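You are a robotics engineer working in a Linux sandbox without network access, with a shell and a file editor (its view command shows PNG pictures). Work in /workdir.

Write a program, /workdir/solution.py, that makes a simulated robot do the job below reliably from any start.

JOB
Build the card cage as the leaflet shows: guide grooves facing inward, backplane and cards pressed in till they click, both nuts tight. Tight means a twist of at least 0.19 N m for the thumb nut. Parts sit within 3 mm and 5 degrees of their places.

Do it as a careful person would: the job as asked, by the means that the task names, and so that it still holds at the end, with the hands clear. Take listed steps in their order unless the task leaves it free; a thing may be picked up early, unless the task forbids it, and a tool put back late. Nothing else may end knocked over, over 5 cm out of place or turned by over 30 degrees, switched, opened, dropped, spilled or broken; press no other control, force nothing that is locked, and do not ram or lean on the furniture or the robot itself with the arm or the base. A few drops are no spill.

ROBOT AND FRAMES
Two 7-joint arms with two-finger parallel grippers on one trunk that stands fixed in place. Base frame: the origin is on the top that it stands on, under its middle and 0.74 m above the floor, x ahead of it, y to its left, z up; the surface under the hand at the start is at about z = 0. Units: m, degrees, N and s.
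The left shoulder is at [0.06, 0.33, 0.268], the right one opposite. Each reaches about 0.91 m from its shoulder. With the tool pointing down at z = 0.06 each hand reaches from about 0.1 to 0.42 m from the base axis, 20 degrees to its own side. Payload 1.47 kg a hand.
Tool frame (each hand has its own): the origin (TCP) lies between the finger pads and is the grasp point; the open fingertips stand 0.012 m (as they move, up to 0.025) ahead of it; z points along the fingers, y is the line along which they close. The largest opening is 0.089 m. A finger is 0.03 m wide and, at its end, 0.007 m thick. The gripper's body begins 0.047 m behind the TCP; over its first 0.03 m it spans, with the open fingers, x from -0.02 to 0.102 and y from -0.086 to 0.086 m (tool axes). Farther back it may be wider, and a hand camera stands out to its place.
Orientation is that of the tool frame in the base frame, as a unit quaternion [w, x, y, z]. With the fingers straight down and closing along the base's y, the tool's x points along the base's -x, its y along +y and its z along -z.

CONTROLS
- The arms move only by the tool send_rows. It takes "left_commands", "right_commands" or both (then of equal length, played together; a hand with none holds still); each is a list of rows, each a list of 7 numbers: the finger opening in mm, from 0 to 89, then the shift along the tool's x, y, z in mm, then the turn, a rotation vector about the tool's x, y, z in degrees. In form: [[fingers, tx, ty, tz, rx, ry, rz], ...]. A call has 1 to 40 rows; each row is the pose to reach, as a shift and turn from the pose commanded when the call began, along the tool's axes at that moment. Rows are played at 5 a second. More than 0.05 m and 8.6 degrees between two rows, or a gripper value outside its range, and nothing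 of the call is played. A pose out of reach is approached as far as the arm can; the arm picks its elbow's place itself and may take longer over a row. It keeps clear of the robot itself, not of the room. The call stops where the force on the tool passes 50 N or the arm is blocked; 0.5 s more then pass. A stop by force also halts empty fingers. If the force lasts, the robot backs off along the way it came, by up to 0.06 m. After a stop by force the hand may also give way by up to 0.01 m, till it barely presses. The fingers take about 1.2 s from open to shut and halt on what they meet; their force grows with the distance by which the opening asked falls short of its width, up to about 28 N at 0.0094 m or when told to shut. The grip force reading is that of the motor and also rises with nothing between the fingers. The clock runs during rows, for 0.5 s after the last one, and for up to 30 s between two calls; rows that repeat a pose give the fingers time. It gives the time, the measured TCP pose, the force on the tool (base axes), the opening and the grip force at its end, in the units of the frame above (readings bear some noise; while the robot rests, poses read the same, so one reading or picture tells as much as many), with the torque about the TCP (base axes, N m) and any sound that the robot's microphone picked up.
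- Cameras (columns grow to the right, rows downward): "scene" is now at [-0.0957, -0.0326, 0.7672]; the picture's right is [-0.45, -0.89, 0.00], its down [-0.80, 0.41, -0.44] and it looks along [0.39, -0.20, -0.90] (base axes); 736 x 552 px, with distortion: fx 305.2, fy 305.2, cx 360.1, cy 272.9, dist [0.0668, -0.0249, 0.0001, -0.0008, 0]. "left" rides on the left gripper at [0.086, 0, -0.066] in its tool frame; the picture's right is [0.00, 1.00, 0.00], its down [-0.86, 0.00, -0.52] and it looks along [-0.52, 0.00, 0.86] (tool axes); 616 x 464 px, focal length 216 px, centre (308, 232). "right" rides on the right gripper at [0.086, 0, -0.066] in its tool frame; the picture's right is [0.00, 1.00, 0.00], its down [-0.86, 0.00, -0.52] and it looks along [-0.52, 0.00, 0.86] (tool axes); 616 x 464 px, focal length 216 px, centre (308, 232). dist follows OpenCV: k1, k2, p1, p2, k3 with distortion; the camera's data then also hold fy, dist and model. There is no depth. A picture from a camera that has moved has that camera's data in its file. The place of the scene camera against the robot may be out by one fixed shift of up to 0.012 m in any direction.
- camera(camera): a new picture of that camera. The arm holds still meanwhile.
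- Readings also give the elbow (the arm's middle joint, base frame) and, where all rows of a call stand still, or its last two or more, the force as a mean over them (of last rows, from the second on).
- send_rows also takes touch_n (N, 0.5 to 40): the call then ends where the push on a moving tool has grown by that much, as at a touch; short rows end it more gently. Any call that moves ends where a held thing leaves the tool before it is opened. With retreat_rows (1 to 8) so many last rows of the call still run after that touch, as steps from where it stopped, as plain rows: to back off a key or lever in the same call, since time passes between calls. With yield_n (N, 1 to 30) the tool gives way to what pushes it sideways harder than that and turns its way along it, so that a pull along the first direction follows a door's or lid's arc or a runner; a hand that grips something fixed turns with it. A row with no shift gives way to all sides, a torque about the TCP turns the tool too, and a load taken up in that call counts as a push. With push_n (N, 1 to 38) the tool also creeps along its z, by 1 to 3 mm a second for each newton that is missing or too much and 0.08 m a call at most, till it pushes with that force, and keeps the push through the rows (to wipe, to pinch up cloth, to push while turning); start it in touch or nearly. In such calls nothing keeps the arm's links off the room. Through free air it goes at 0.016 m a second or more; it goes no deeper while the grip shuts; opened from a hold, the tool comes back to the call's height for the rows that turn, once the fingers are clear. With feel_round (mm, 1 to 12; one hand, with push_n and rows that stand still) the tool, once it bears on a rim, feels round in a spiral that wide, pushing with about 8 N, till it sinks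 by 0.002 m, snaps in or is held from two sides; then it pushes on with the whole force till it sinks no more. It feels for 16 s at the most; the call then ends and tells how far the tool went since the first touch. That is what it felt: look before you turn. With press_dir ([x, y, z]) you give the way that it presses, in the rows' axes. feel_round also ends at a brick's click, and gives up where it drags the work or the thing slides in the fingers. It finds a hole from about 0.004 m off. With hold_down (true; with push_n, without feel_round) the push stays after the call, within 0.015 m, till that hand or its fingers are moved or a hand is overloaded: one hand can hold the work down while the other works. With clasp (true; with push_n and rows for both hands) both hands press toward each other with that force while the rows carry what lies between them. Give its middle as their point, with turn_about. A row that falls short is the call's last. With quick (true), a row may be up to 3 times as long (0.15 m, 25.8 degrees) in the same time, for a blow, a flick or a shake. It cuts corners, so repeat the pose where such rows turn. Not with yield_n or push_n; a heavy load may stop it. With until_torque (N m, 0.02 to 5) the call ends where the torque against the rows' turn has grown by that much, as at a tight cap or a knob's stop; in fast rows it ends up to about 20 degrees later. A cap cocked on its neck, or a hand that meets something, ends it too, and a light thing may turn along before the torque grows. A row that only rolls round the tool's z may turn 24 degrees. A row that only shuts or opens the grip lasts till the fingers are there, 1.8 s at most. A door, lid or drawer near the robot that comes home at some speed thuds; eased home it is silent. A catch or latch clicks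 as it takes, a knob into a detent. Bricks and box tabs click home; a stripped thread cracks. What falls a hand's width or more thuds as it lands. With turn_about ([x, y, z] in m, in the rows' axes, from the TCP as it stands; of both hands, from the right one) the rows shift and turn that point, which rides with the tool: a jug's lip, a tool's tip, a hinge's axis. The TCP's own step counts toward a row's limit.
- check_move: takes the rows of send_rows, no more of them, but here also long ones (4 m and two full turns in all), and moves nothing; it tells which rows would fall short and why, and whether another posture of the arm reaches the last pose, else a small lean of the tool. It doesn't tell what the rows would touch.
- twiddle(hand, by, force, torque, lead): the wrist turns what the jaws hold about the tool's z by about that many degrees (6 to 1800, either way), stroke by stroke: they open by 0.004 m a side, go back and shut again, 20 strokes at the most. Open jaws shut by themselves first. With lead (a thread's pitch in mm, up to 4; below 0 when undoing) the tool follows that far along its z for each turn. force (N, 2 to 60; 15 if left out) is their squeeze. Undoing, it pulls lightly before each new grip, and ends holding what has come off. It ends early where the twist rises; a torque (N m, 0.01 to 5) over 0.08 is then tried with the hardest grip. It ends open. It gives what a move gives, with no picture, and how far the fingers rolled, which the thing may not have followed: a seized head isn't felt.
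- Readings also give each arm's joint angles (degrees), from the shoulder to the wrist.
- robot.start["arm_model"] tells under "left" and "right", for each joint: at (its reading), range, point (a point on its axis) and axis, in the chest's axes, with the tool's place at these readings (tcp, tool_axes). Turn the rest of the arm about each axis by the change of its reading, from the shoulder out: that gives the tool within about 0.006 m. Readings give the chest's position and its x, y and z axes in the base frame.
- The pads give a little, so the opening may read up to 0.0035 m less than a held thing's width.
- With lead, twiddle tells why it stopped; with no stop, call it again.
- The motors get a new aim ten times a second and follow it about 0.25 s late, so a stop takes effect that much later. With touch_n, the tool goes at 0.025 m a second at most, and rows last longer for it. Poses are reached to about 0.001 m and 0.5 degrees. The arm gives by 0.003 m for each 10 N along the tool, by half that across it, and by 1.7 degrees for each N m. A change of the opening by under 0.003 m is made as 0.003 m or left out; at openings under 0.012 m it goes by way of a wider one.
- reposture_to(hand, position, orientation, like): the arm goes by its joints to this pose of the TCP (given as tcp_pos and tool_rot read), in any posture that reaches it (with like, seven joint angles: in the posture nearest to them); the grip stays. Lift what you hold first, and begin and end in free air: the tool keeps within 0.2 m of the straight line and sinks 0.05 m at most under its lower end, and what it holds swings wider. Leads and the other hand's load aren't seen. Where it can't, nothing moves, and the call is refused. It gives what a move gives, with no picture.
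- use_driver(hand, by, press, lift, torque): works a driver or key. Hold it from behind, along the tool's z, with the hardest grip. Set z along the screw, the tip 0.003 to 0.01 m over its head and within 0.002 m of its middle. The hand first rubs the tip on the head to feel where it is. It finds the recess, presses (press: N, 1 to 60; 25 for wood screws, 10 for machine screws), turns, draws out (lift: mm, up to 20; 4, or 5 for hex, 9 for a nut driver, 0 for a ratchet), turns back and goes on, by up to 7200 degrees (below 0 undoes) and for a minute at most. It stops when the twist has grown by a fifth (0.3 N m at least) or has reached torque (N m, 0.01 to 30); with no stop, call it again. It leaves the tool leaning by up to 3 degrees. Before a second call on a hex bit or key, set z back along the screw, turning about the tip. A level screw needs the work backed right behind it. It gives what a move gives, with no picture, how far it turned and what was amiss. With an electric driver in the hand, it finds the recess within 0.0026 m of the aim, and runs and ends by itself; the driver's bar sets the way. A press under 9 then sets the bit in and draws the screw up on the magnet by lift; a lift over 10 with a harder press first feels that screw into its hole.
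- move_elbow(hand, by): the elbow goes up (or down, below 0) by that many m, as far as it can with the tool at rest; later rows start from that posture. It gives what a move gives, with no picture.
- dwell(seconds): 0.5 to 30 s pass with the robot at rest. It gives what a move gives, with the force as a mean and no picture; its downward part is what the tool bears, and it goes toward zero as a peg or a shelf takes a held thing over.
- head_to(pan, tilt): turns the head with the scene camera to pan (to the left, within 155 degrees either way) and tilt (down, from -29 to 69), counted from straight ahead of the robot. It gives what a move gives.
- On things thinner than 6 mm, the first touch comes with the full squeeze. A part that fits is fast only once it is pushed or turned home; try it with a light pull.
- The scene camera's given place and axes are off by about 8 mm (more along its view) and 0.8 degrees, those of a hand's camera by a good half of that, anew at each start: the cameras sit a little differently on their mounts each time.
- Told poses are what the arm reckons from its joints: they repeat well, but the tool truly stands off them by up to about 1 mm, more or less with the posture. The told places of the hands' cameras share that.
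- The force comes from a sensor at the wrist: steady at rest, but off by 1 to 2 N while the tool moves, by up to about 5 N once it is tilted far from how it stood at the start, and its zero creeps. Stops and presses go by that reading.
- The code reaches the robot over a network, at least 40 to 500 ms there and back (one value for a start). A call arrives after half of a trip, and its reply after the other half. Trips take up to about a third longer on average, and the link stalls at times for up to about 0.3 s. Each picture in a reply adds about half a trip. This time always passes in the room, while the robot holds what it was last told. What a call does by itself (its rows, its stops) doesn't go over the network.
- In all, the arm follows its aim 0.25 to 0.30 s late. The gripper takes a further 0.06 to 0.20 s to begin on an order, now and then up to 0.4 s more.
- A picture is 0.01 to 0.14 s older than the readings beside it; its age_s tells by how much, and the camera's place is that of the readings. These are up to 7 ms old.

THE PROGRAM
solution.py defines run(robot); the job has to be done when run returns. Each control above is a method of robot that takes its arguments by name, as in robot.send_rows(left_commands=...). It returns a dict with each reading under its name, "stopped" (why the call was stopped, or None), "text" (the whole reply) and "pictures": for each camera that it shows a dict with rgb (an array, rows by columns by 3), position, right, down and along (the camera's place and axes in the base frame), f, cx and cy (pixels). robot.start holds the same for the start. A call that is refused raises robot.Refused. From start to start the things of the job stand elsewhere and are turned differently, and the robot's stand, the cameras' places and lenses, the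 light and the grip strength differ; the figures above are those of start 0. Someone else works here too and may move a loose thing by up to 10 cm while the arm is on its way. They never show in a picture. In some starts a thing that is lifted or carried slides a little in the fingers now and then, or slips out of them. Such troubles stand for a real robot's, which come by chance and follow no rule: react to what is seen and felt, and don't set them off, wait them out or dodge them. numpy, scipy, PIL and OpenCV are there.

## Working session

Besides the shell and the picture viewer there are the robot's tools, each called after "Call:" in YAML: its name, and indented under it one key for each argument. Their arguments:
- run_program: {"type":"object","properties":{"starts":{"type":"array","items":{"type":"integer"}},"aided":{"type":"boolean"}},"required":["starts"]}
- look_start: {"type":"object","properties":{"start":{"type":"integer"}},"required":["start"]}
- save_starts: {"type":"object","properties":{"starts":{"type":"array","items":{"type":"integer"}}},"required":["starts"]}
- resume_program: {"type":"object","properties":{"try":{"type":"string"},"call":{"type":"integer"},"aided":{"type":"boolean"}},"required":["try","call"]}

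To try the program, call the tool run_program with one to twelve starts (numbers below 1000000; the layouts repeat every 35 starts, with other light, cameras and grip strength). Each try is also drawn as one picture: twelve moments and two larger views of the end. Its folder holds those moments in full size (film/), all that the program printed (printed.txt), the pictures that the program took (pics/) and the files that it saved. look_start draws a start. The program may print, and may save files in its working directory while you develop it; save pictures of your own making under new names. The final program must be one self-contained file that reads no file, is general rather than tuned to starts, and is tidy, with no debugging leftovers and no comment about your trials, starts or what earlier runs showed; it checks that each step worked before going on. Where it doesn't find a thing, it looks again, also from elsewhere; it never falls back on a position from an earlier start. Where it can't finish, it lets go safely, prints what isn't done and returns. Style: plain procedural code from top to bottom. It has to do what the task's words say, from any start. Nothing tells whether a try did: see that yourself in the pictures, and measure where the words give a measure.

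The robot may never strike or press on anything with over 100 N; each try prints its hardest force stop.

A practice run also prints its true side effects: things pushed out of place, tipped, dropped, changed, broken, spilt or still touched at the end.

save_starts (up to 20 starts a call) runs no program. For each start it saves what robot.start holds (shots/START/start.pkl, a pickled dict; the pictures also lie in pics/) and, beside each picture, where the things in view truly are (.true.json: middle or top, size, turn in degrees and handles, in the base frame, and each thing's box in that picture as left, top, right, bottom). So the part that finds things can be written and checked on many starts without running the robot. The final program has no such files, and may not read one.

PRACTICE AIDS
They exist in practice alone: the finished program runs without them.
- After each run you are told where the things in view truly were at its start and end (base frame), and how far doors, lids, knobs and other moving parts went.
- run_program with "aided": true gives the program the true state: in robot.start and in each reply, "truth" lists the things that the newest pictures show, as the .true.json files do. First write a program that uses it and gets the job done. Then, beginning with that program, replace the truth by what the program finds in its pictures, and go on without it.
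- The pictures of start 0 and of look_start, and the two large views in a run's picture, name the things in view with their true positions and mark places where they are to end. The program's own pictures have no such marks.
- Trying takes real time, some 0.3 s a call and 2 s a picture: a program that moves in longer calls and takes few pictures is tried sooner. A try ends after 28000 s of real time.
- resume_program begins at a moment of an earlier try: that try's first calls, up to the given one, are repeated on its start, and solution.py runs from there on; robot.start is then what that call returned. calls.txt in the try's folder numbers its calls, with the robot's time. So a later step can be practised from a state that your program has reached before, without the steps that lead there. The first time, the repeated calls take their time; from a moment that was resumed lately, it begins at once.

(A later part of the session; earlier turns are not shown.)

```bash
cd /workdir && cat src/a_geom.py src/b_shape.py
```

```text
import cv2
import numpy as np
from scipy.optimize import linear_sum_assignment
from scipy.spatial.transform import Rotation

HANDS = ('left', 'right')


# ---------------------------------------------------------------- frames (mm, degrees, 4 x 4 poses)

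def pose(x=0.0, y=0.0, z=0.0, rx=0.0, ry=0.0, rz=0.0):
    """The pose with this shift and this rotation vector."""
    T = np.eye(4)
    T[:3, :3] = cv2.Rodrigues(np.radians([rx, ry, rz], dtype=float))[0]
    T[:3, 3] = x, y, z
    return T


def twist(T):
    """Shift and rotation vector of a pose: the inverse of pose()."""
    return np.r_[T[:3, 3], np.degrees(Rotation.from_matrix(T[:3, :3]).as_rotvec())]


def inv(T):
    U = np.eye(4)
    U[:3, :3] = T[:3, :3].T
    U[:3, 3] = -T[:3, :3].T @ T[:3, 3]
    return U


def carry(T, points):
    return np.asarray(points, float) @ T[:3, :3].T + T[:3, 3]


def moved(T, shift):
    """The pose shifted along the base axes."""
    U = T.copy()
    U[:3, 3] += shift
    return U


def wrap(angle):
    return (angle + 180.0) % 360.0 - 180.0


def yaw_of(T):
    return np.degrees(np.arctan2(T[1, 0] - T[0, 1], T[0, 0] + T[1, 1]))


def unit(v):
    return v / (np.linalg.norm(v, axis=-1, keepdims=True) + 1e-12)


def downward(x, y, z, heading, lean=0.0):
    """Tool pointing down, its camera looking toward the heading; lean swings the fingers toward it."""
    return pose(x, y, z, rz=heading) @ pose(ry=180.0 - lean)


# ---------------------------------------------------------------- shapes
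# A shape has edges, which are fitted to pictures; boxes, which hide edges and must not be run into; and spots
# of colour, by which it is found. An edge is (start, end, normal of its face, shade, radius): shade +1 or -1
# tells that its face is the brighter or the darker side; with a radius it is a flank of a rod about that line.

def polygon(corners, shade=0):
    corners = np.array(corners, float)
    normal = unit(np.cross(corners, np.roll(corners, -1, 0)).sum(0))
    return [(a, b, normal, shade, 0.0) for a, b in zip(corners, np.roll(corners, -1, 0))]


def patch(axis, side, level, u0, u1, v0, v1, shade=0):
    """A rectangle square to an axis and facing to one side of it."""
    corners = [np.roll([level, u, v], axis) for u, v in ((u0, v0), (u1, v0), (u1, v1), (u0, v1))]
    return polygon(corners[::side], shade)


def lid(x, y, z, width, depth, shade=0):
    return patch(2, 1, z, x - width / 2, x + width / 2, y - depth / 2, y + depth / 2, shade)


def disc(x, y, z, radius, shade=0):
    angles = np.linspace(0, 2 * np.pi, 17)[:-1]
    return polygon([(x + 1.02 * radius * np.cos(a), y + 1.02 * radius * np.sin(a), z) for a in angles], shade)


def rod(x, y, z0, z1, radius, shade=0):
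    return [(np.array([x, y, z0]), np.array([x, y, z1]), np.zeros(3), shade * s, radius * s) for s in (1, -1)]


def box(x, y, z0, z1, width, depth):
    return np.array([[x - width / 2, y - depth / 2, z0], [x + width / 2, y + depth / 2, z1]])


def outline(block, shade=0):
    """The edges of a box, each to be used only where it stands against the background."""
    edges = []
    for axis in range(3):
        u, v = (axis + 1) % 3, (axis + 2) % 3
        for side, level in ((-1, block[0, axis]), (1, block[1, axis])):
            edges += [edge[:4] + (np.nan,) for edge in patch(axis, side, level, *block[:, u], *block[:, v], shade)]
    return edges


def spots(colour, z, xs, ys):
    return colour, z, np.array([(x, y) for x in xs for y in ys], float)


def surround(width, depth):
    """Spots of bare mat round a footprint."""
    xs, ys = np.linspace(-width / 2, width / 2, 9), np.linspace(-depth / 2, depth / 2, 5)
    return 'mat', 3, np.array([(x, y) for x in xs for y in ys if x in xs[[0, -1]] or y in ys[[0, -1]]])


def shape(edges, boxes, colours=(), step=2.5):
    rows = []
    for a, b, normal, shade, radius in edges:
        count = max(1, int(np.linalg.norm(b - a) / step + 0.37))
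        rows += [np.r_[a + (b - a) * (k + 0.5) / count, unit(b - a), normal, shade, radius] for k in range(count)]
    return {'edges': np.array(rows).reshape(-1, 11), 'boxes': np.array(boxes, float), 'colours': colours}


# ---------------------------------------------------------------- the things of the kit
# Each has its origin under its middle. The front of the cage, with the colour marks, is toward -y.

COLOURS = ('red', 'green', 'blue', 'yellow')
SLOTS = (-60, -20, 20, 60)
RACK_SLOTS = (-66, -22, 22, 66)
CONNECTORS = ((-16, 38), (-6, 34), (9, 36), (19, 30))
STUDS = ((-104, 30), (104, 30))


def cage_shape():
    floor = box(0, 0, 0, 6.4, 230, 135.2)
    edges, boxes = [edge for edge in lid(0, 0, 6.4, 224, 135.2) if edge[0][1] == edge[1][1]], [floor]
    for x, y in ((0, 0), (84, 20), (-84, 20), (40, 28), (40, -28), (-40, 28), (-40, -28)):
        edges += disc(x, y, 14, 4, 1)
    for x in SLOTS:
        for y in (-52, 52):
            edges += lid(x, y, 27, 20, 18, 1) + lid(x, y, 25.2, 15, 13, -1)
            boxes.append(box(x, y, 6.4, 24.7, 20, 18))
    for x, y in STUDS:
        side = np.sign(x)
        wall, post = box(113.5 * side, 0, 0, 83, 3, 135.2), box(x, y, 6.4, 100.5, 14, 14)
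        edges += outline(wall) + lid(x, y, 100.5, 14, 14) + rod(x, y, 105, 125, 3, 1) + disc(x, y, 128, 2.4, 1)
        for vent in range(-50, 11, 10):
            edges += patch(0, -side, 112 * side, vent - 2, vent + 2, 28, 68, -1)
            edges += patch(0, side, 115 * side, vent - 2, vent + 2, 28, 68, -1)
        boxes += [wall, post, box(x, y, 100.5, 127, 4, 4)]
    return shape(edges, boxes, [spots('steel', 3, range(-70, 71, 20), (-16, 16)), spots('black', 26, SLOTS, (-52, 52)),
                                spots('steel', 26, (-40, 0, 40), (-50, 50)), surround(270, 190)])


def board_shape():
    plate = box(0, 0, 0, 1.6, 184, 78)
    edges, boxes = outline(plate, -1) + disc(84, -20, 1.6, 3.2) + disc(-84, -20, 1.6, 3.2), [plate]
    for x, (y, length) in zip(SLOTS, CONNECTORS):
        boxes.append(box(x, y, 1.6, 14.6, 12, length))
        edges += outline(boxes[-1], 1) + lid(x, y, 13.1, 2.4, length - 5.4, -1) + lid(x + 12, -34, 1.6, 7.3, 7.3, 1)
    light = np.array([(x + dx, y + dy) for x, (y, _) in zip(SLOTS, CONNECTORS) for dx in (-3, 3) for dy in (-10, 0, 10)])
    return shape(edges, boxes, [spots('black', 3, (-84, -40, 0, 40, 84), (-22, 0, 22)), ('white', 13, light),
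                                surround(210, 104)])


def holder_shape():
    plate = box(0, 0, 0, 4, 190, 80)
    boxes = [plate] + [box(x, y, 4, 15.5, 20, 18) for x in SLOTS for y in (-26, 26)]
    return shape(outline(plate, -1) + disc(89, 0, 4.5, 2.8, 1) + disc(-89, 0, 4.5, 2.8, 1), boxes,
                 [spots('black', 3, range(-80, 81, 20), (-30, 0, 30)), spots('white', 88, SLOTS, (-26, 26)),
                  surround(220, 110)])


def guide_shape():
    body = box(0, 0, 0, 88, 14, 12)
    return shape(outline(body, 1), [body], step=2.0)


def rack_shape():
    plate = box(0, 0, 0, 4, 203, 117)
    boxes = [plate] + [box(x, 0, 4, 28, 9, 107) for x in RACK_SLOTS]
    return shape(outline(plate, -1) + disc(96, 0, 4.5, 2.8, 1) + disc(-96, 0, 4.5, 2.8, 1), boxes,
                 [spots('vivid', 99, RACK_SLOTS, (-10, 0, 10)), spots('vivid', 88, RACK_SLOTS, (-40,)),
                  spots('steel', 88, RACK_SLOTS, (34, 42)), surround(240, 150)])


def card_shape():
    boxes = [box(0, 0, 9, 78.5, 1.6, 100), box(0, 0, 78.5, 81.4, 19.5, 107), box(0, 0, 81.4, 97, 12.4, 33.5)]
    return shape(outline(boxes[0]) + outline(boxes[1]) + outline(boxes[2]) + lid(0, -40, 81.4, 14, 16), boxes, step=2.0)


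def bar_shape():
    body = box(0, 0, 0, 12, 16, 228)
    return shape(outline(body, -1) + disc(0, 104, 12, 3.7) + disc(0, -104, 12, 3.7), [body],
                 [spots('black', 13, (0,), range(-90, 91, 10)), spots('mat', 3, (-26, 26), range(-100, 101, 20)),
                  spots('black', 13, (-4, 0, 4), (-110, -96, 96, 110)), spots('mat', 13, (-8, 0, 8), (-128, 128))])


def nut_shape():
    return shape(disc(0, 0, 14, 12.5) + disc(0, 0, 14, 3.25, -1) + rod(0, 0, 1, 13, 12.5), [box(0, 0, 0, 13.8, 17, 17)],
                 [spots('yellow', 13, (-5, 5), (-5, 5)), surround(50, 50)], step=1.5)


def easel_shape():
    """The foot of the leaflet, from the middle of its front edge."""
    foot = box(0, 94, 0, 5, 420, 188)
    ends = [spots(colour, 3, [side * x], (6, 12)) for side in (1, -1) for colour, x in (('white', 200), ('mat', 226))]
    return shape(outline(foot), [foot],
                 [spots('white', 3, range(-190, 191, 20), (12,)), spots('mat', 3, range(-190, 191, 20), (-14,))] + ends)


def sheet_shape():
    sheet = box(0, 150, -3, 0, 420, 300)
    return shape(outline(sheet), [sheet], step=5.0)


def round_boxes(z0, z1, radius):
    return [box(0, 0, z0, z1, a * radius, b * radius) for a, b in ((2, 0.7), (1.55, 1.55), (0.7, 2))]


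def fingers_shape(gap):
    """The finger pads, in the tool frame."""
    tip = fingertip(gap)
    pads = [box(0, side * (gap / 2 + 3.5), tip - 35, tip, 30, 7) for side in (1, -1)]
    edges = [(a, b, *rest) for pad in pads for a, b, *rest in outline(pad, -1)
             if min(a[2], b[2]) == tip or (a[2] != b[2] and a[0] < 0)]
    return shape(edges, pads, step=1.0)


def gripper_boxes(gap):
    """Camera, body, upper links, and for each finger its pad, knuckle and lower link, in the tool frame."""
    tip, half = fingertip(gap), gap / 2
    boxes = [box(70, 0, -100, -47, 64, 44), box(0, 0, -150, -47, 76, 104), box(0, 0, -77, -40, 36, 104 + 0.76 * gap)]
    for side in (1, -1):
        boxes += [box(0, side * (half + 3.5), tip - 37, tip, 30, 7), box(0, side * (half + 10), tip - 55, tip - 30, 32, 20),
                  box(0, side * (half + 19), tip - 72, tip - 50, 32, 30)]
    return np.array(boxes)
```

```bash
cd /workdir && cat src/c_arm.py src/d_see.py src/e_find.py src/f_world.py
```

```text
# ---------------------------------------------------------------- the arms

SHOULDER = {'left': np.array([60.0, 330.0, 268.0]), 'right': np.array([60.0, -330.0, 268.0])}
MIRROR = {'left': np.array([-1, 1, -1, 1, -1, 1, -1]), 'right': np.ones(7)}
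UPPER_ARM, FOREARM, WRIST = np.array([52.5, 0, 293]), np.array([-77.5, 0, 342.5]), np.array([-76, 0, 246.8])
JOINT_RANGE = np.array([[-150, -108, -100, 34, -85, -60, -166], [150, 115, 100, 179.8, 85, 150, 166]])


def turns(axis, angles):
    """Rotation matrices about the y (1) or z (2) axis; the angles are in radians."""
    R = np.zeros(np.shape(angles) + (3, 3))
    u, v = (axis + 1) % 3, (axis + 2) % 3
    R[..., axis, axis] = 1
    R[..., u, u] = R[..., v, v] = np.cos(angles)
    R[..., v, u] = np.sin(angles)
    R[..., u, v] = -np.sin(angles)
    return R


def tool_at(hand, joints):
    q = np.radians(joints * MIRROR[hand])
    upper = turns(2, q[0]) @ turns(1, q[1]) @ turns(2, q[2])
    fore = upper @ turns(1, q[3])
    wrist = fore @ turns(2, q[4]) @ turns(1, q[5])
    T = np.eye(4)
    T[:3, :3] = wrist @ turns(2, q[6] + np.pi)
    T[:3, 3] = SHOULDER[hand] + upper @ UPPER_ARM + fore @ FOREARM + wrist @ WRIST
    return T


def postures(hand, T, rolls):
    """The joint angles that give the pose for each angle of the last joint, and how awkward each is."""
    wrist = T[:3, :3] @ turns(2, -np.radians(rolls) - np.pi)
    span = T[:3, 3] - wrist @ WRIST - SHOULDER[hand]
    a, b = np.linalg.norm(UPPER_ARM), np.linalg.norm(FOREARM)
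    with np.errstate(invalid='ignore', divide='ignore'):
        q4 = np.arccos(((span ** 2).sum(1) - a * a - b * b) / (2 * a * b))
        q4 += np.arcsin(UPPER_ARM[0] / a) - np.arcsin(FOREARM[0] / b)
        bent = turns(1, -q4) @ UPPER_ARM + FOREARM
        seen = np.einsum('nij,ni->nj', wrist, span)
        q5 = np.arcsin(-seen[:, 1] / bent[:, 0])
    q6 = np.arctan2(bent[:, 0] * np.cos(q5), bent[:, 2]) - np.arctan2(seen[:, 0], seen[:, 2])
    upper = wrist @ turns(1, -q6) @ turns(2, -q5) @ turns(1, -q4)
    side = np.where(upper[:, 2, 0] > 0, -1, 1)
    q1 = np.arctan2(side * upper[:, 1, 2], side * upper[:, 0, 2])
    q2 = side * np.arccos(np.clip(upper[:, 2, 2], -1, 1))
    q3 = np.arctan2(side * upper[:, 2, 1], -side * upper[:, 2, 0])
    q = np.c_[wrap(np.degrees(np.c_[q1, q2, q3, q4, q5, q6])), rolls]
    fine = ((q >= JOINT_RANGE[0]) & (q <= JOINT_RANGE[1])).all(1)
    return q * MIRROR[hand], np.where(fine, abs(q[:, 2]) + 0.5 * abs(q[:, 4]), np.inf)


def posture(hand, T):
    """The elbow-up posture that holds the tool at the pose, or None."""
    rolls = np.arange(JOINT_RANGE[0, 6], JOINT_RANGE[1, 6] + 1, 2.0)
    q, awkward = postures(hand, T, rolls)
    if np.isfinite(awkward.min()):
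        q, awkward = postures(hand, T, rolls[awkward.argmin()] + np.linspace(-2, 2, 81))
    return q[awkward.argmin()] if awkward.min() < 100 else None


def bearing(hand, T):
    """Distance and direction of a pose from the arm's own column."""
    x, y = T[:2, 3] - SHOULDER[hand][:2]
    return np.hypot(x, y), np.degrees(np.arctan2(y, x))


def upright(hand, distance, direction, height, roll=0.0):
    """Tool down at that distance and direction from the column; with no roll the camera looks at the column."""
    x, y = SHOULDER[hand][:2] + distance * np.array([np.cos(np.radians(direction)), np.sin(np.radians(direction))])
    return downward(x, y, height, direction + 180 + roll)


def fingertip(gap):
    """How far the fingertips stand ahead of the tool's origin."""
    return np.sqrt(55.0 ** 2 - (gap / 2 - 8.95) ** 2) - 30.04


# ---------------------------------------------------------------- what is known of the room
# Each thing has a shape and a pose; the pose counts from what it rides on: the bench (None), a thing or a hand.

state = {}
things = {}


def put(name, T, base=None):
    """Notes that the thing is at this pose of the base frame and from now on rides on the base."""
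    things[name].update(base=base, pose=inv(where(base)) @ T)


def where(name):
    if name is None:
        return np.eye(4)
    if name in HANDS:
        return state['tool'][name]
    return where(things[name]['base']) @ things[name]['pose']


def family(name):
    """The thing and all that rides on it."""
    return [name] + [member for other in things if things[other]['base'] == name for member in family(other)]


def blocks(T, boxes):
    """Boxes given in a frame, as the poses of their middles and their half sizes."""
    frames = np.repeat(T[None], len(boxes), 0)
    frames[:, :3, 3] = carry(T, boxes.mean(1))
    return frames, (boxes[:, 1] - boxes[:, 0]) / 2


def joined(parts):
    parts = list(parts) + [(np.zeros((0, 4, 4)), np.zeros((0, 3)))]
    return np.concatenate([part[0] for part in parts]), np.concatenate([part[1] for part in parts])


def solids(names):
    return joined(blocks(where(name), things[name]['shape']['boxes']) for name in names)


def overlap(ours, theirs, margin):
    """Whether any of our blocks comes nearer than the margin to any of theirs (by separating axes)."""
    (A, a), (B, b) = ours, theirs
    span = B[None, :, :3, 3] - A[:, None, :3, 3]
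    extent = np.einsum('nij,nj->ni', abs(A[:, :3, :3]), a)[:, None] + np.einsum('nij,nj->ni', abs(B[:, :3, :3]), b)
    i, j = np.nonzero((abs(span) < extent + margin).all(2))
    U, V = A[i, :3, :3].transpose(0, 2, 1), B[j, :3, :3].transpose(0, 2, 1)
    axes = np.concatenate([U, V, unit(np.cross(U[:, :, None], V[:, None] + 1e-6)).reshape(-1, 9, 3)], 1)
    gaps = abs(np.einsum('nki,ni->nk', axes, span[i, j]))
    for W, half in ((U, a[i]), (V, b[j])):
        gaps -= np.einsum('nkm,nm->nk', abs(np.einsum('nki,nmi->nkm', axes, W)), half)
    return bool((gaps.max(1) < margin).any())


# ---------------------------------------------------------------- pictures

MOUNT = pose(86.45, 0, -66.1, ry=-31.147) @ pose(rz=90)


def slopes_of(rgb):
    smooth = cv2.GaussianBlur(rgb.astype(np.float32), (0, 0), 0.6)
    return [cv2.Scharr(smooth, -1, dx, 1 - dx, scale=1 / 32) for dx in (1, 0)]


def make_view(hand, picture, gap):
    camera = np.eye(4)
    camera[:3, :3] = Rotation.from_matrix(np.array([picture[k] for k in ('right', 'down', 'along')]).T).as_matrix()
    camera[:3, 3] = np.array(picture['position']) * 1000
    return {'hand': hand, 'camera': camera, 'tool': camera @ inv(MOUNT), 'gap': gap, 'rgb': picture['rgb'],
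            'slopes': slopes_of(picture['rgb']), 'f': picture['f'], 'centre': np.array([picture['cx'], picture['cy']]) - 0.5}


def eye(view):
    """The camera's true pose: the told one, corrected for how it sits on its mount."""
    return view['camera'] @ state['mount'][view['hand']]


def project(view, X):
    return X[..., :2] / np.maximum(X[..., 2:], 1.0) * view['f'] + view['centre']


def in_picture(view, pixels, margin):
    return (pixels > margin).all(-1) & (pixels < np.array(view['rgb'].shape[1::-1]) - 1 - margin).all(-1)


def hidden(origin, points, frames, halves):
    """Which sight lines from the origin to the points pass through one of the blocks."""
    start = np.einsum('bi,bij->bj', origin - frames[:, :3, 3], frames[:, :3, :3]).astype(np.float32)
    near, far = 0.0, 1.0
    for k in range(3):
        ray = ((points - origin) @ frames[:, :3, k].T).astype(np.float32) + 1e-6
        a, b = (-halves[:, k] - start[:, k]).astype(np.float32) / ray, (halves[:, k] - start[:, k]).astype(np.float32) / ray
        near, far = np.maximum(near, np.minimum(a, b)), np.minimum(far, np.maximum(a, b))
    return (near < far).any(1)


def visible_edges(name, view):
    """The edge samples of a thing and its riders that the view should show, in the thing's frame."""
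    members, T, origin = family(name), where(name), eye(view)[:3, 3]
    rows = []
    for member in members:
        U, edges = where(member), things[member]['shape']['edges']
        rows.append(np.c_[carry(U, edges[:, :3]), edges[:, 3:6] @ U[:3, :3].T, edges[:, 6:9] @ U[:3, :3].T, edges[:, 9:]])
    point, along, normal, shade, radius = np.split(np.concatenate(rows), [3, 6, 9, 10], axis=1)
    sight = unit(origin - point)
    point = point + np.nan_to_num(radius) * unit(np.cross(along, sight))
    seen = ((normal * sight).sum(1) > 0.1) | ~normal.any(1)
    seen &= ~np.isnan(radius[:, 0]) | ((np.cross(along, normal) * sight).sum(1) < 0.1)
    seen &= (abs((along * sight).sum(1)) < 0.97) & in_picture(view, project(view, carry(inv(eye(view)), point)), 4)
    seen = np.flatnonzero(seen & ((point - origin) @ eye(view)[:3, 2] > 25))
    own, others = solids(members), solids(other for other in things if other not in members)
    screens = [(own[0], own[1] - 0.2)]
    if name != 'fingers':
        screens += [(others[0], others[1] + 1.0), blocks(view['tool'], gripper_boxes(view['gap'])[1:])]
    seen = seen[~hidden(origin, point[seen] + 1.5 * sight[seen], *joined(screens))]
    return carry(inv(T), point[seen]), along[seen] @ T[:3, :3], shade[seen, 0]


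def trace(view, T, samples, reach):
    """Looks across each sample for edges in the picture.

    Returns their weights and offsets (pixels), and how the offsets change with the thing's and the camera's pose.
    """
    point, along, shade = samples
    U = inv(eye(view)) @ T
    X = carry(U, point)
    pixel = project(view, X)
    tangent = unit(project(view, X + along @ U[:3, :3].T) - pixel)
    across = np.c_[tangent[:, 1], -tangent[:, 0]]
    steps = np.arange(-2 * reach - 1, 2 * reach + 2) / 2
    at = (pixel[:, None] + steps[:, None] * across[:, None]).astype(np.float32)
    gx, gy = (cv2.remap(slope, at, None, cv2.INTER_CUBIC) for slope in view['slopes'])
    rise = gx * across[:, None, :1] + gy * across[:, None, 1:]
    strength = np.sqrt((rise ** 2).mean(2))
    a, b, c = strength[:, :-2], strength[:, 1:-1], strength[:, 2:]
    square = ((rise ** 2).sum(2) > 0.8 * (gx ** 2 + gy ** 2).sum(2)) & (rise.sum(2) * shade[:, None] >= 0)
    weight = np.where((b >= a) & (b > c) & (b > 2) & square[:, 1:-1], b / (b + 5), 0)
    offset = steps[1:-1] + 0.25 * (a - c) / np.minimum(a - 2 * b + c, -1e-3)
    g = np.c_[across * view['f'], -(across * (pixel - view['centre'])).sum(1)] / X[:, 2:]
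    h = g @ U[:3, :3]
    return weight, offset, np.c_[h, np.radians(np.cross(point, h))], -np.c_[g, np.radians(np.cross(X, g))]


def fit(pairs, spreads, mount_spread=(0,) * 6, search=True):
    """Moves things, and the camera on its mount, till their edges lie on those in the pictures.

    pairs lists (thing, view); spreads gives for each thing how unsure its six freedoms are, in its own axes.
    Returns the share of the edge samples that were matched.
    """
    names, hand = list(spreads), pairs[0][1]['hand']
    spread = np.r_[np.ravel([spreads[name] for name in names]), mount_spread] + 1e-4
    total, chance = np.zeros(len(spread)), np.random.default_rng(0)
    for stage, width in enumerate((1.0, 0.35) * search + (0, 0, 0, 0)):
        if stage in (0, 2):
            samples = [visible_edges(name, view) for name, view in pairs]
        weights, offsets, slopes, reach = [], [], [], 24 if width else 4
        for (name, view), some in zip(pairs, samples):
            if len(some[0]):
                weight, offset, by_thing, by_mount = trace(view, where(name), some, reach)
                slope = np.zeros((len(weight), len(spread)))
                slope[:, 6 * names.index(name):][:, :6], slope[:, -6:] = by_thing, by_mount
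                weights.append(weight), offsets.append(offset), slopes.append(slope)
        if sum(map(len, weights)) < 12:
            return 0.0
        weight, offset, slope = np.concatenate(weights), np.concatenate(offsets), np.concatenate(slopes)
        if width:
            step = best_shift(weight, slope, spread * width, chance)
        else:
            scale = (1.5, 1.0, 0.7, 0.6)[stage - 2 * search]
            weight = weight / (1 + (offset / scale) ** 2) ** 2
            nearest = np.arange(len(weight)), weight.argmax(1)
            weight, offset = weight[nearest], offset[nearest]
            normal = slope.T @ (slope * weight[:, None]) + np.diag(spread ** -2)
            step = np.linalg.solve(normal, slope.T @ (weight * offset) - total / spread ** 2)
        total += step
        for k, name in enumerate(names):
            things[name]['pose'] = things[name]['pose'] @ pose(*step[6 * k:6 * k + 6])
        state['mount'][hand] = state['mount'][hand] @ pose(*step[-6:])
    return float(np.mean((weight > 0) & (abs(offset - slope @ step) < 0.9)))


def best_shift(weight, slope, spread, chance):
    """Of many random changes of pose, the one that lays most samples on edges."""
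    some = chance.permutation(len(weight))[:600]
    weight, slope = weight[some], slope[some]
    shifts = chance.normal(size=(3000, len(spread))) * spread * chance.uniform(0.3, 1.3, (3000, 1))
    blur = 1.2 + 0.3 * np.sqrt((slope ** 2 @ spread ** 2).mean())
    cells = np.arange(weight.shape[1])
    merit = np.minimum(weight @ np.exp(-0.5 * ((cells[:, None] - cells) / blur) ** 2), 0.8)
    cell = np.clip(np.rint(2 * shifts @ slope.T).astype(int) + len(cells) // 2, 0, len(cells) - 1)
    return shifts[merit[np.arange(len(some)), cell].sum(1).argmax()]


# ---------------------------------------------------------------- finding things by their colours
# Ranges of brightness, warmth and greenness, as logarithms against the colour of the mat.

PAINT = {'mat': ((-0.6, -0.14, -0.08), (0.35, 0.15, 0.08)), 'black': ((-4, -0.1, -0.2), (-0.55, 0.8, 0.12)),
         'steel': ((-0.7, 0.18, -0.1), (0.7, 0.52, 0.06)), 'white': ((-0.1, 0.3, -0.1), (1.2, 0.8, 0.1)),
         'red': ((-1.0, 0.9, -1.5), (0.5, 4, -0.2)), 'green': ((-0.9, -0.3, 0.25), (0.4, 0.6, 1.5)),
         'blue': ((-0.8, -2.5, -0.4), (0.5, -0.25, 0.1)), 'yellow': ((-0.7, 0.85, 0.08), (0.7, 4, 1.2))}
CELL = 4.0
CORNERS = np.array([(x, y, z) for x in (-1, 1) for y in (-1, 1) for z in (-1, 1)], float)


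def painted(view, colour):
    """Where the picture has that colour, as ones and zeros."""
    if 'tones' not in view:
        rgb = cv2.GaussianBlur(view['rgb'].astype(np.float32), (0, 0), 0.7) + 6
        upper = rgb[:260:4, ::4].reshape(-1, 3)
        blueness = upper[:, 2] / upper[:, 0]
        low, high = np.percentile(blueness, [78, 95])
        r, g, b = cv2.split(np.log(rgb / np.median(upper[(blueness >= low) & (blueness <= high)], 0)))
        view['tones'] = cv2.merge([(r + g + b) / 3, r - b, g - (r + b) / 2])
    ranges = [PAINT[c] for c in (COLOURS if colour == 'vivid' else [colour])]
    return np.max([cv2.inRange(view['tones'], np.array(low), np.array(high)) for low, high in ranges], 0) / np.float32(255)


def outlook(view, screens):
    """How well each pixel shows the bench: best straight down, not at all behind the gripper or the screens."""
    E = eye(view)
    rows, columns = np.indices(view['rgb'].shape[:2], np.float32)
    x, y = (columns - view['centre'][0]) / view['f'], (rows - view['centre'][1]) / view['f']
    steep = -(E[2, 0] * x + E[2, 1] * y + E[2, 2]) / np.sqrt(1 + x * x + y * y)
    weight = (np.maximum(steep, 0) ** 2 * (400 / E[2, 3]) ** 2).astype(np.float32)
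    for frame, half in zip(*joined([screens, blocks(view['tool'], gripper_boxes(view['gap'])[1:])])):
        X = carry(inv(E) @ frame, CORNERS * half)
        cuts = [a + (b - a) * (10 - a[2]) / (b[2] - a[2]) for a in X[X[:, 2] < 10] for b in X[X[:, 2] > 10]]
        if (X[:, 2] > 10).any():
            pixels = project(view, np.array([*X[X[:, 2] > 10], *cuts]))
            cv2.fillConvexPoly(weight, cv2.convexHull(np.rint(pixels).astype(np.int32)), 0)
    return weight


def colour_maps(views, wanted, corner, size, screens):
    """Plans of the bench, one for each (colour, height): the share of the views that show the colour there."""
    shown, seen = np.full((2, len(wanted), size[1], size[0]), 0.03, np.float32)
    shown *= 0.2
    for view in views:
        weight, U = outlook(view, screens), inv(eye(view))
        K = np.array([[view['f'], 0, view['centre'][0]], [0, view['f'], view['centre'][1]], [0, 0, 1]])
        for k, (colour, z) in enumerate(wanted):
            H = K @ U[:3] @ np.array([[CELL, 0, corner[0]], [0, CELL, corner[1]], [0, 0, z], [0, 0, 1]])
            for plan, picture in ((shown[k], weight * painted(view, colour)), (seen[k], weight)):
                plan += cv2.warpPerspective(picture, H, tuple(size), flags=cv2.INTER_LINEAR | cv2.WARP_INVERSE_MAP)
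    return shown / seen


def likely_places(name, views, middle, reach):
    """The free poses on the bench, within reach (x, y) of the middle, at which the thing's colours fit best."""
    groups = things[name]['shape']['colours']
    frames, halves = solids(other for other in things if other not in family(name))
    border = int(max(np.linalg.norm(points, axis=1).max() for _, _, points in groups) / CELL) + 2
    half = np.ceil(np.array(reach) / CELL).astype(int)
    corner = np.array(middle) - (half + border) * CELL
    maps = colour_maps(views, [group[:2] for group in groups], corner, 2 * (half + border) + 1, (frames, halves + 4))
    yaws = np.arange(0, things[name]['symmetry'], 5.0)
    score = np.ones((len(yaws), 2 * half[1] + 1, 2 * half[0] + 1), np.float32)
    for plan, (_, _, points) in zip(maps, groups):
        for layer, yaw in zip(score, yaws):
            cells = np.rint(points @ pose(rz=yaw)[:2, :2].T / CELL).astype(int) + border
            layer *= sum(plan[j:j + layer.shape[0], i:i + layer.shape[1]] for i, j in cells) / len(cells)
    places = []
    for _ in range(8):
        k, j, i = np.unravel_index(score.argmax(), score.shape)
        match, T = score[k, j, i] ** (1 / len(groups)), pose(*corner + CELL * (np.array([i, j]) + border), rz=yaws[k])
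        if match > 0.55 and not overlap(blocks(T, things[name]['shape']['boxes'][:1]), (frames, halves), -4):
            places.append((match, T))
        score[abs(wrap(yaws - yaws[k])) < 30, max(j - 7, 0):j + 8, max(i - 7, 0):i + 8] = 0
    return [place for place in places[:5] if place[0] > 0.85 * places[0][0]]


def clearest(name, views, count):
    """The views that show most of the thing, all from one hand."""
    def worth(view):
        return len(visible_edges(name, view)[0]) / np.linalg.norm(where(name)[:3, 3] - view['camera'][:3, 3]) ** 2
    views = sorted(views, key=worth, reverse=True)
    return [view for view in views if view['hand'] == views[0]['hand']][:count]


def find(name, views, middle=(300, 0), reach=(560, 920), least=0.5):
    """Searches the views for the thing and leaves it at the best place; tells whether it is really there."""
    before, results = things[name]['pose'], [(0.0, 0.0, None)]
    for colour_match, T in likely_places(name, views, middle, reach):
        put(name, T)
        pairs = [(name, view) for view in clearest(name, views, 3)]
        fit(pairs, {name: (6, 6, 0, 0, 0, 2.5)})
        results.append((colour_match, fit(pairs, {name: (2, 2, 1.5, 0.3, 0.3, 1)}), where(name)))
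        _log('   cand', name, twist(where(name))[[0, 1, 5]], round(colour_match, 2), round(results[-1][1], 2))
    _, edge_match, T = max(results, key=lambda result: result[0] + result[1])
    things[name]['pose'] = T if edge_match > least else before
    return edge_match > least


GUIDES = [f'guide {k + 1}' for k in range(8)]
CARDS = [f'{colour} card' for colour in COLOURS]
NUTS = ['first nut', 'second nut']
NOWHERE = pose(z=-5000)


def list_things():
    def add(name, its_shape, T=NOWHERE, base=None, symmetry=360):
        things[name] = {'shape': its_shape, 'pose': T, 'base': base, 'symmetry': symmetry}

    things.clear()
    add('trunk', shape([], round_boxes(0, 62, 52) + [box(-22, 0, 60, 132, 216, 70), box(-55, 0, 132, 800, 150, 70)]), pose())
    for hand in HANDS:
        add(hand + ' column', shape([], round_boxes(0, 330, 66)), pose(*SHOULDER[hand][:2]))
    add('leaflet', easel_shape())
    add('sheet', sheet_shape(), pose(z=4, rx=60), 'leaflet')
    add('rack', rack_shape())
    for name, x in zip(CARDS, RACK_SLOTS):
        add(name, card_shape(), pose(x, 0, 4), 'rack')
    add('holder', holder_shape(), symmetry=180)
    for k, name in enumerate(GUIDES):
        add(name, guide_shape(), pose(rz=180 * (k // 4)) @ pose(SLOTS[k % 4], 26, 4), 'holder')
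    add('cage', cage_shape())
    add('backplane', board_shape())
    add('bar', bar_shape(), symmetry=180)
    for name in NUTS:
        add(name, nut_shape(), symmetry=1)


def calibrate(views, names):
    """Finds how a camera sits on its mount, from the fingers and from things that it saw from several sides.

    The fingers stand out dark when the brightest of all the pictures is taken at each pixel.
    """
    fingers = {**views[0], 'slopes': slopes_of(np.max([view['rgb'] for view in views], 0))}
    things['fingers'] = {'shape': fingers_shape(fingers['gap']), 'pose': fingers['tool'], 'base': None}
    spreads = {'fingers': (0,) * 6, **{name: (3, 3, 1, 0.2, 0.2, 1.5) for name in names}}
    pairs = [('fingers', fingers)] + [(name, view) for name in names for view in views]
    for name in names:
        fit([(name, view) for view in clearest(name, views, 3)], {name: (2, 2, 1.5, 0, 0, 0.7)})
    for shift in (6, 3, 1):
        turn = 0.4 if names else 0
        match = fit(pairs, spreads, (shift, shift, shift, turn, turn, turn + 0.1), search=not names)
    del things['fingers']
    return match
```

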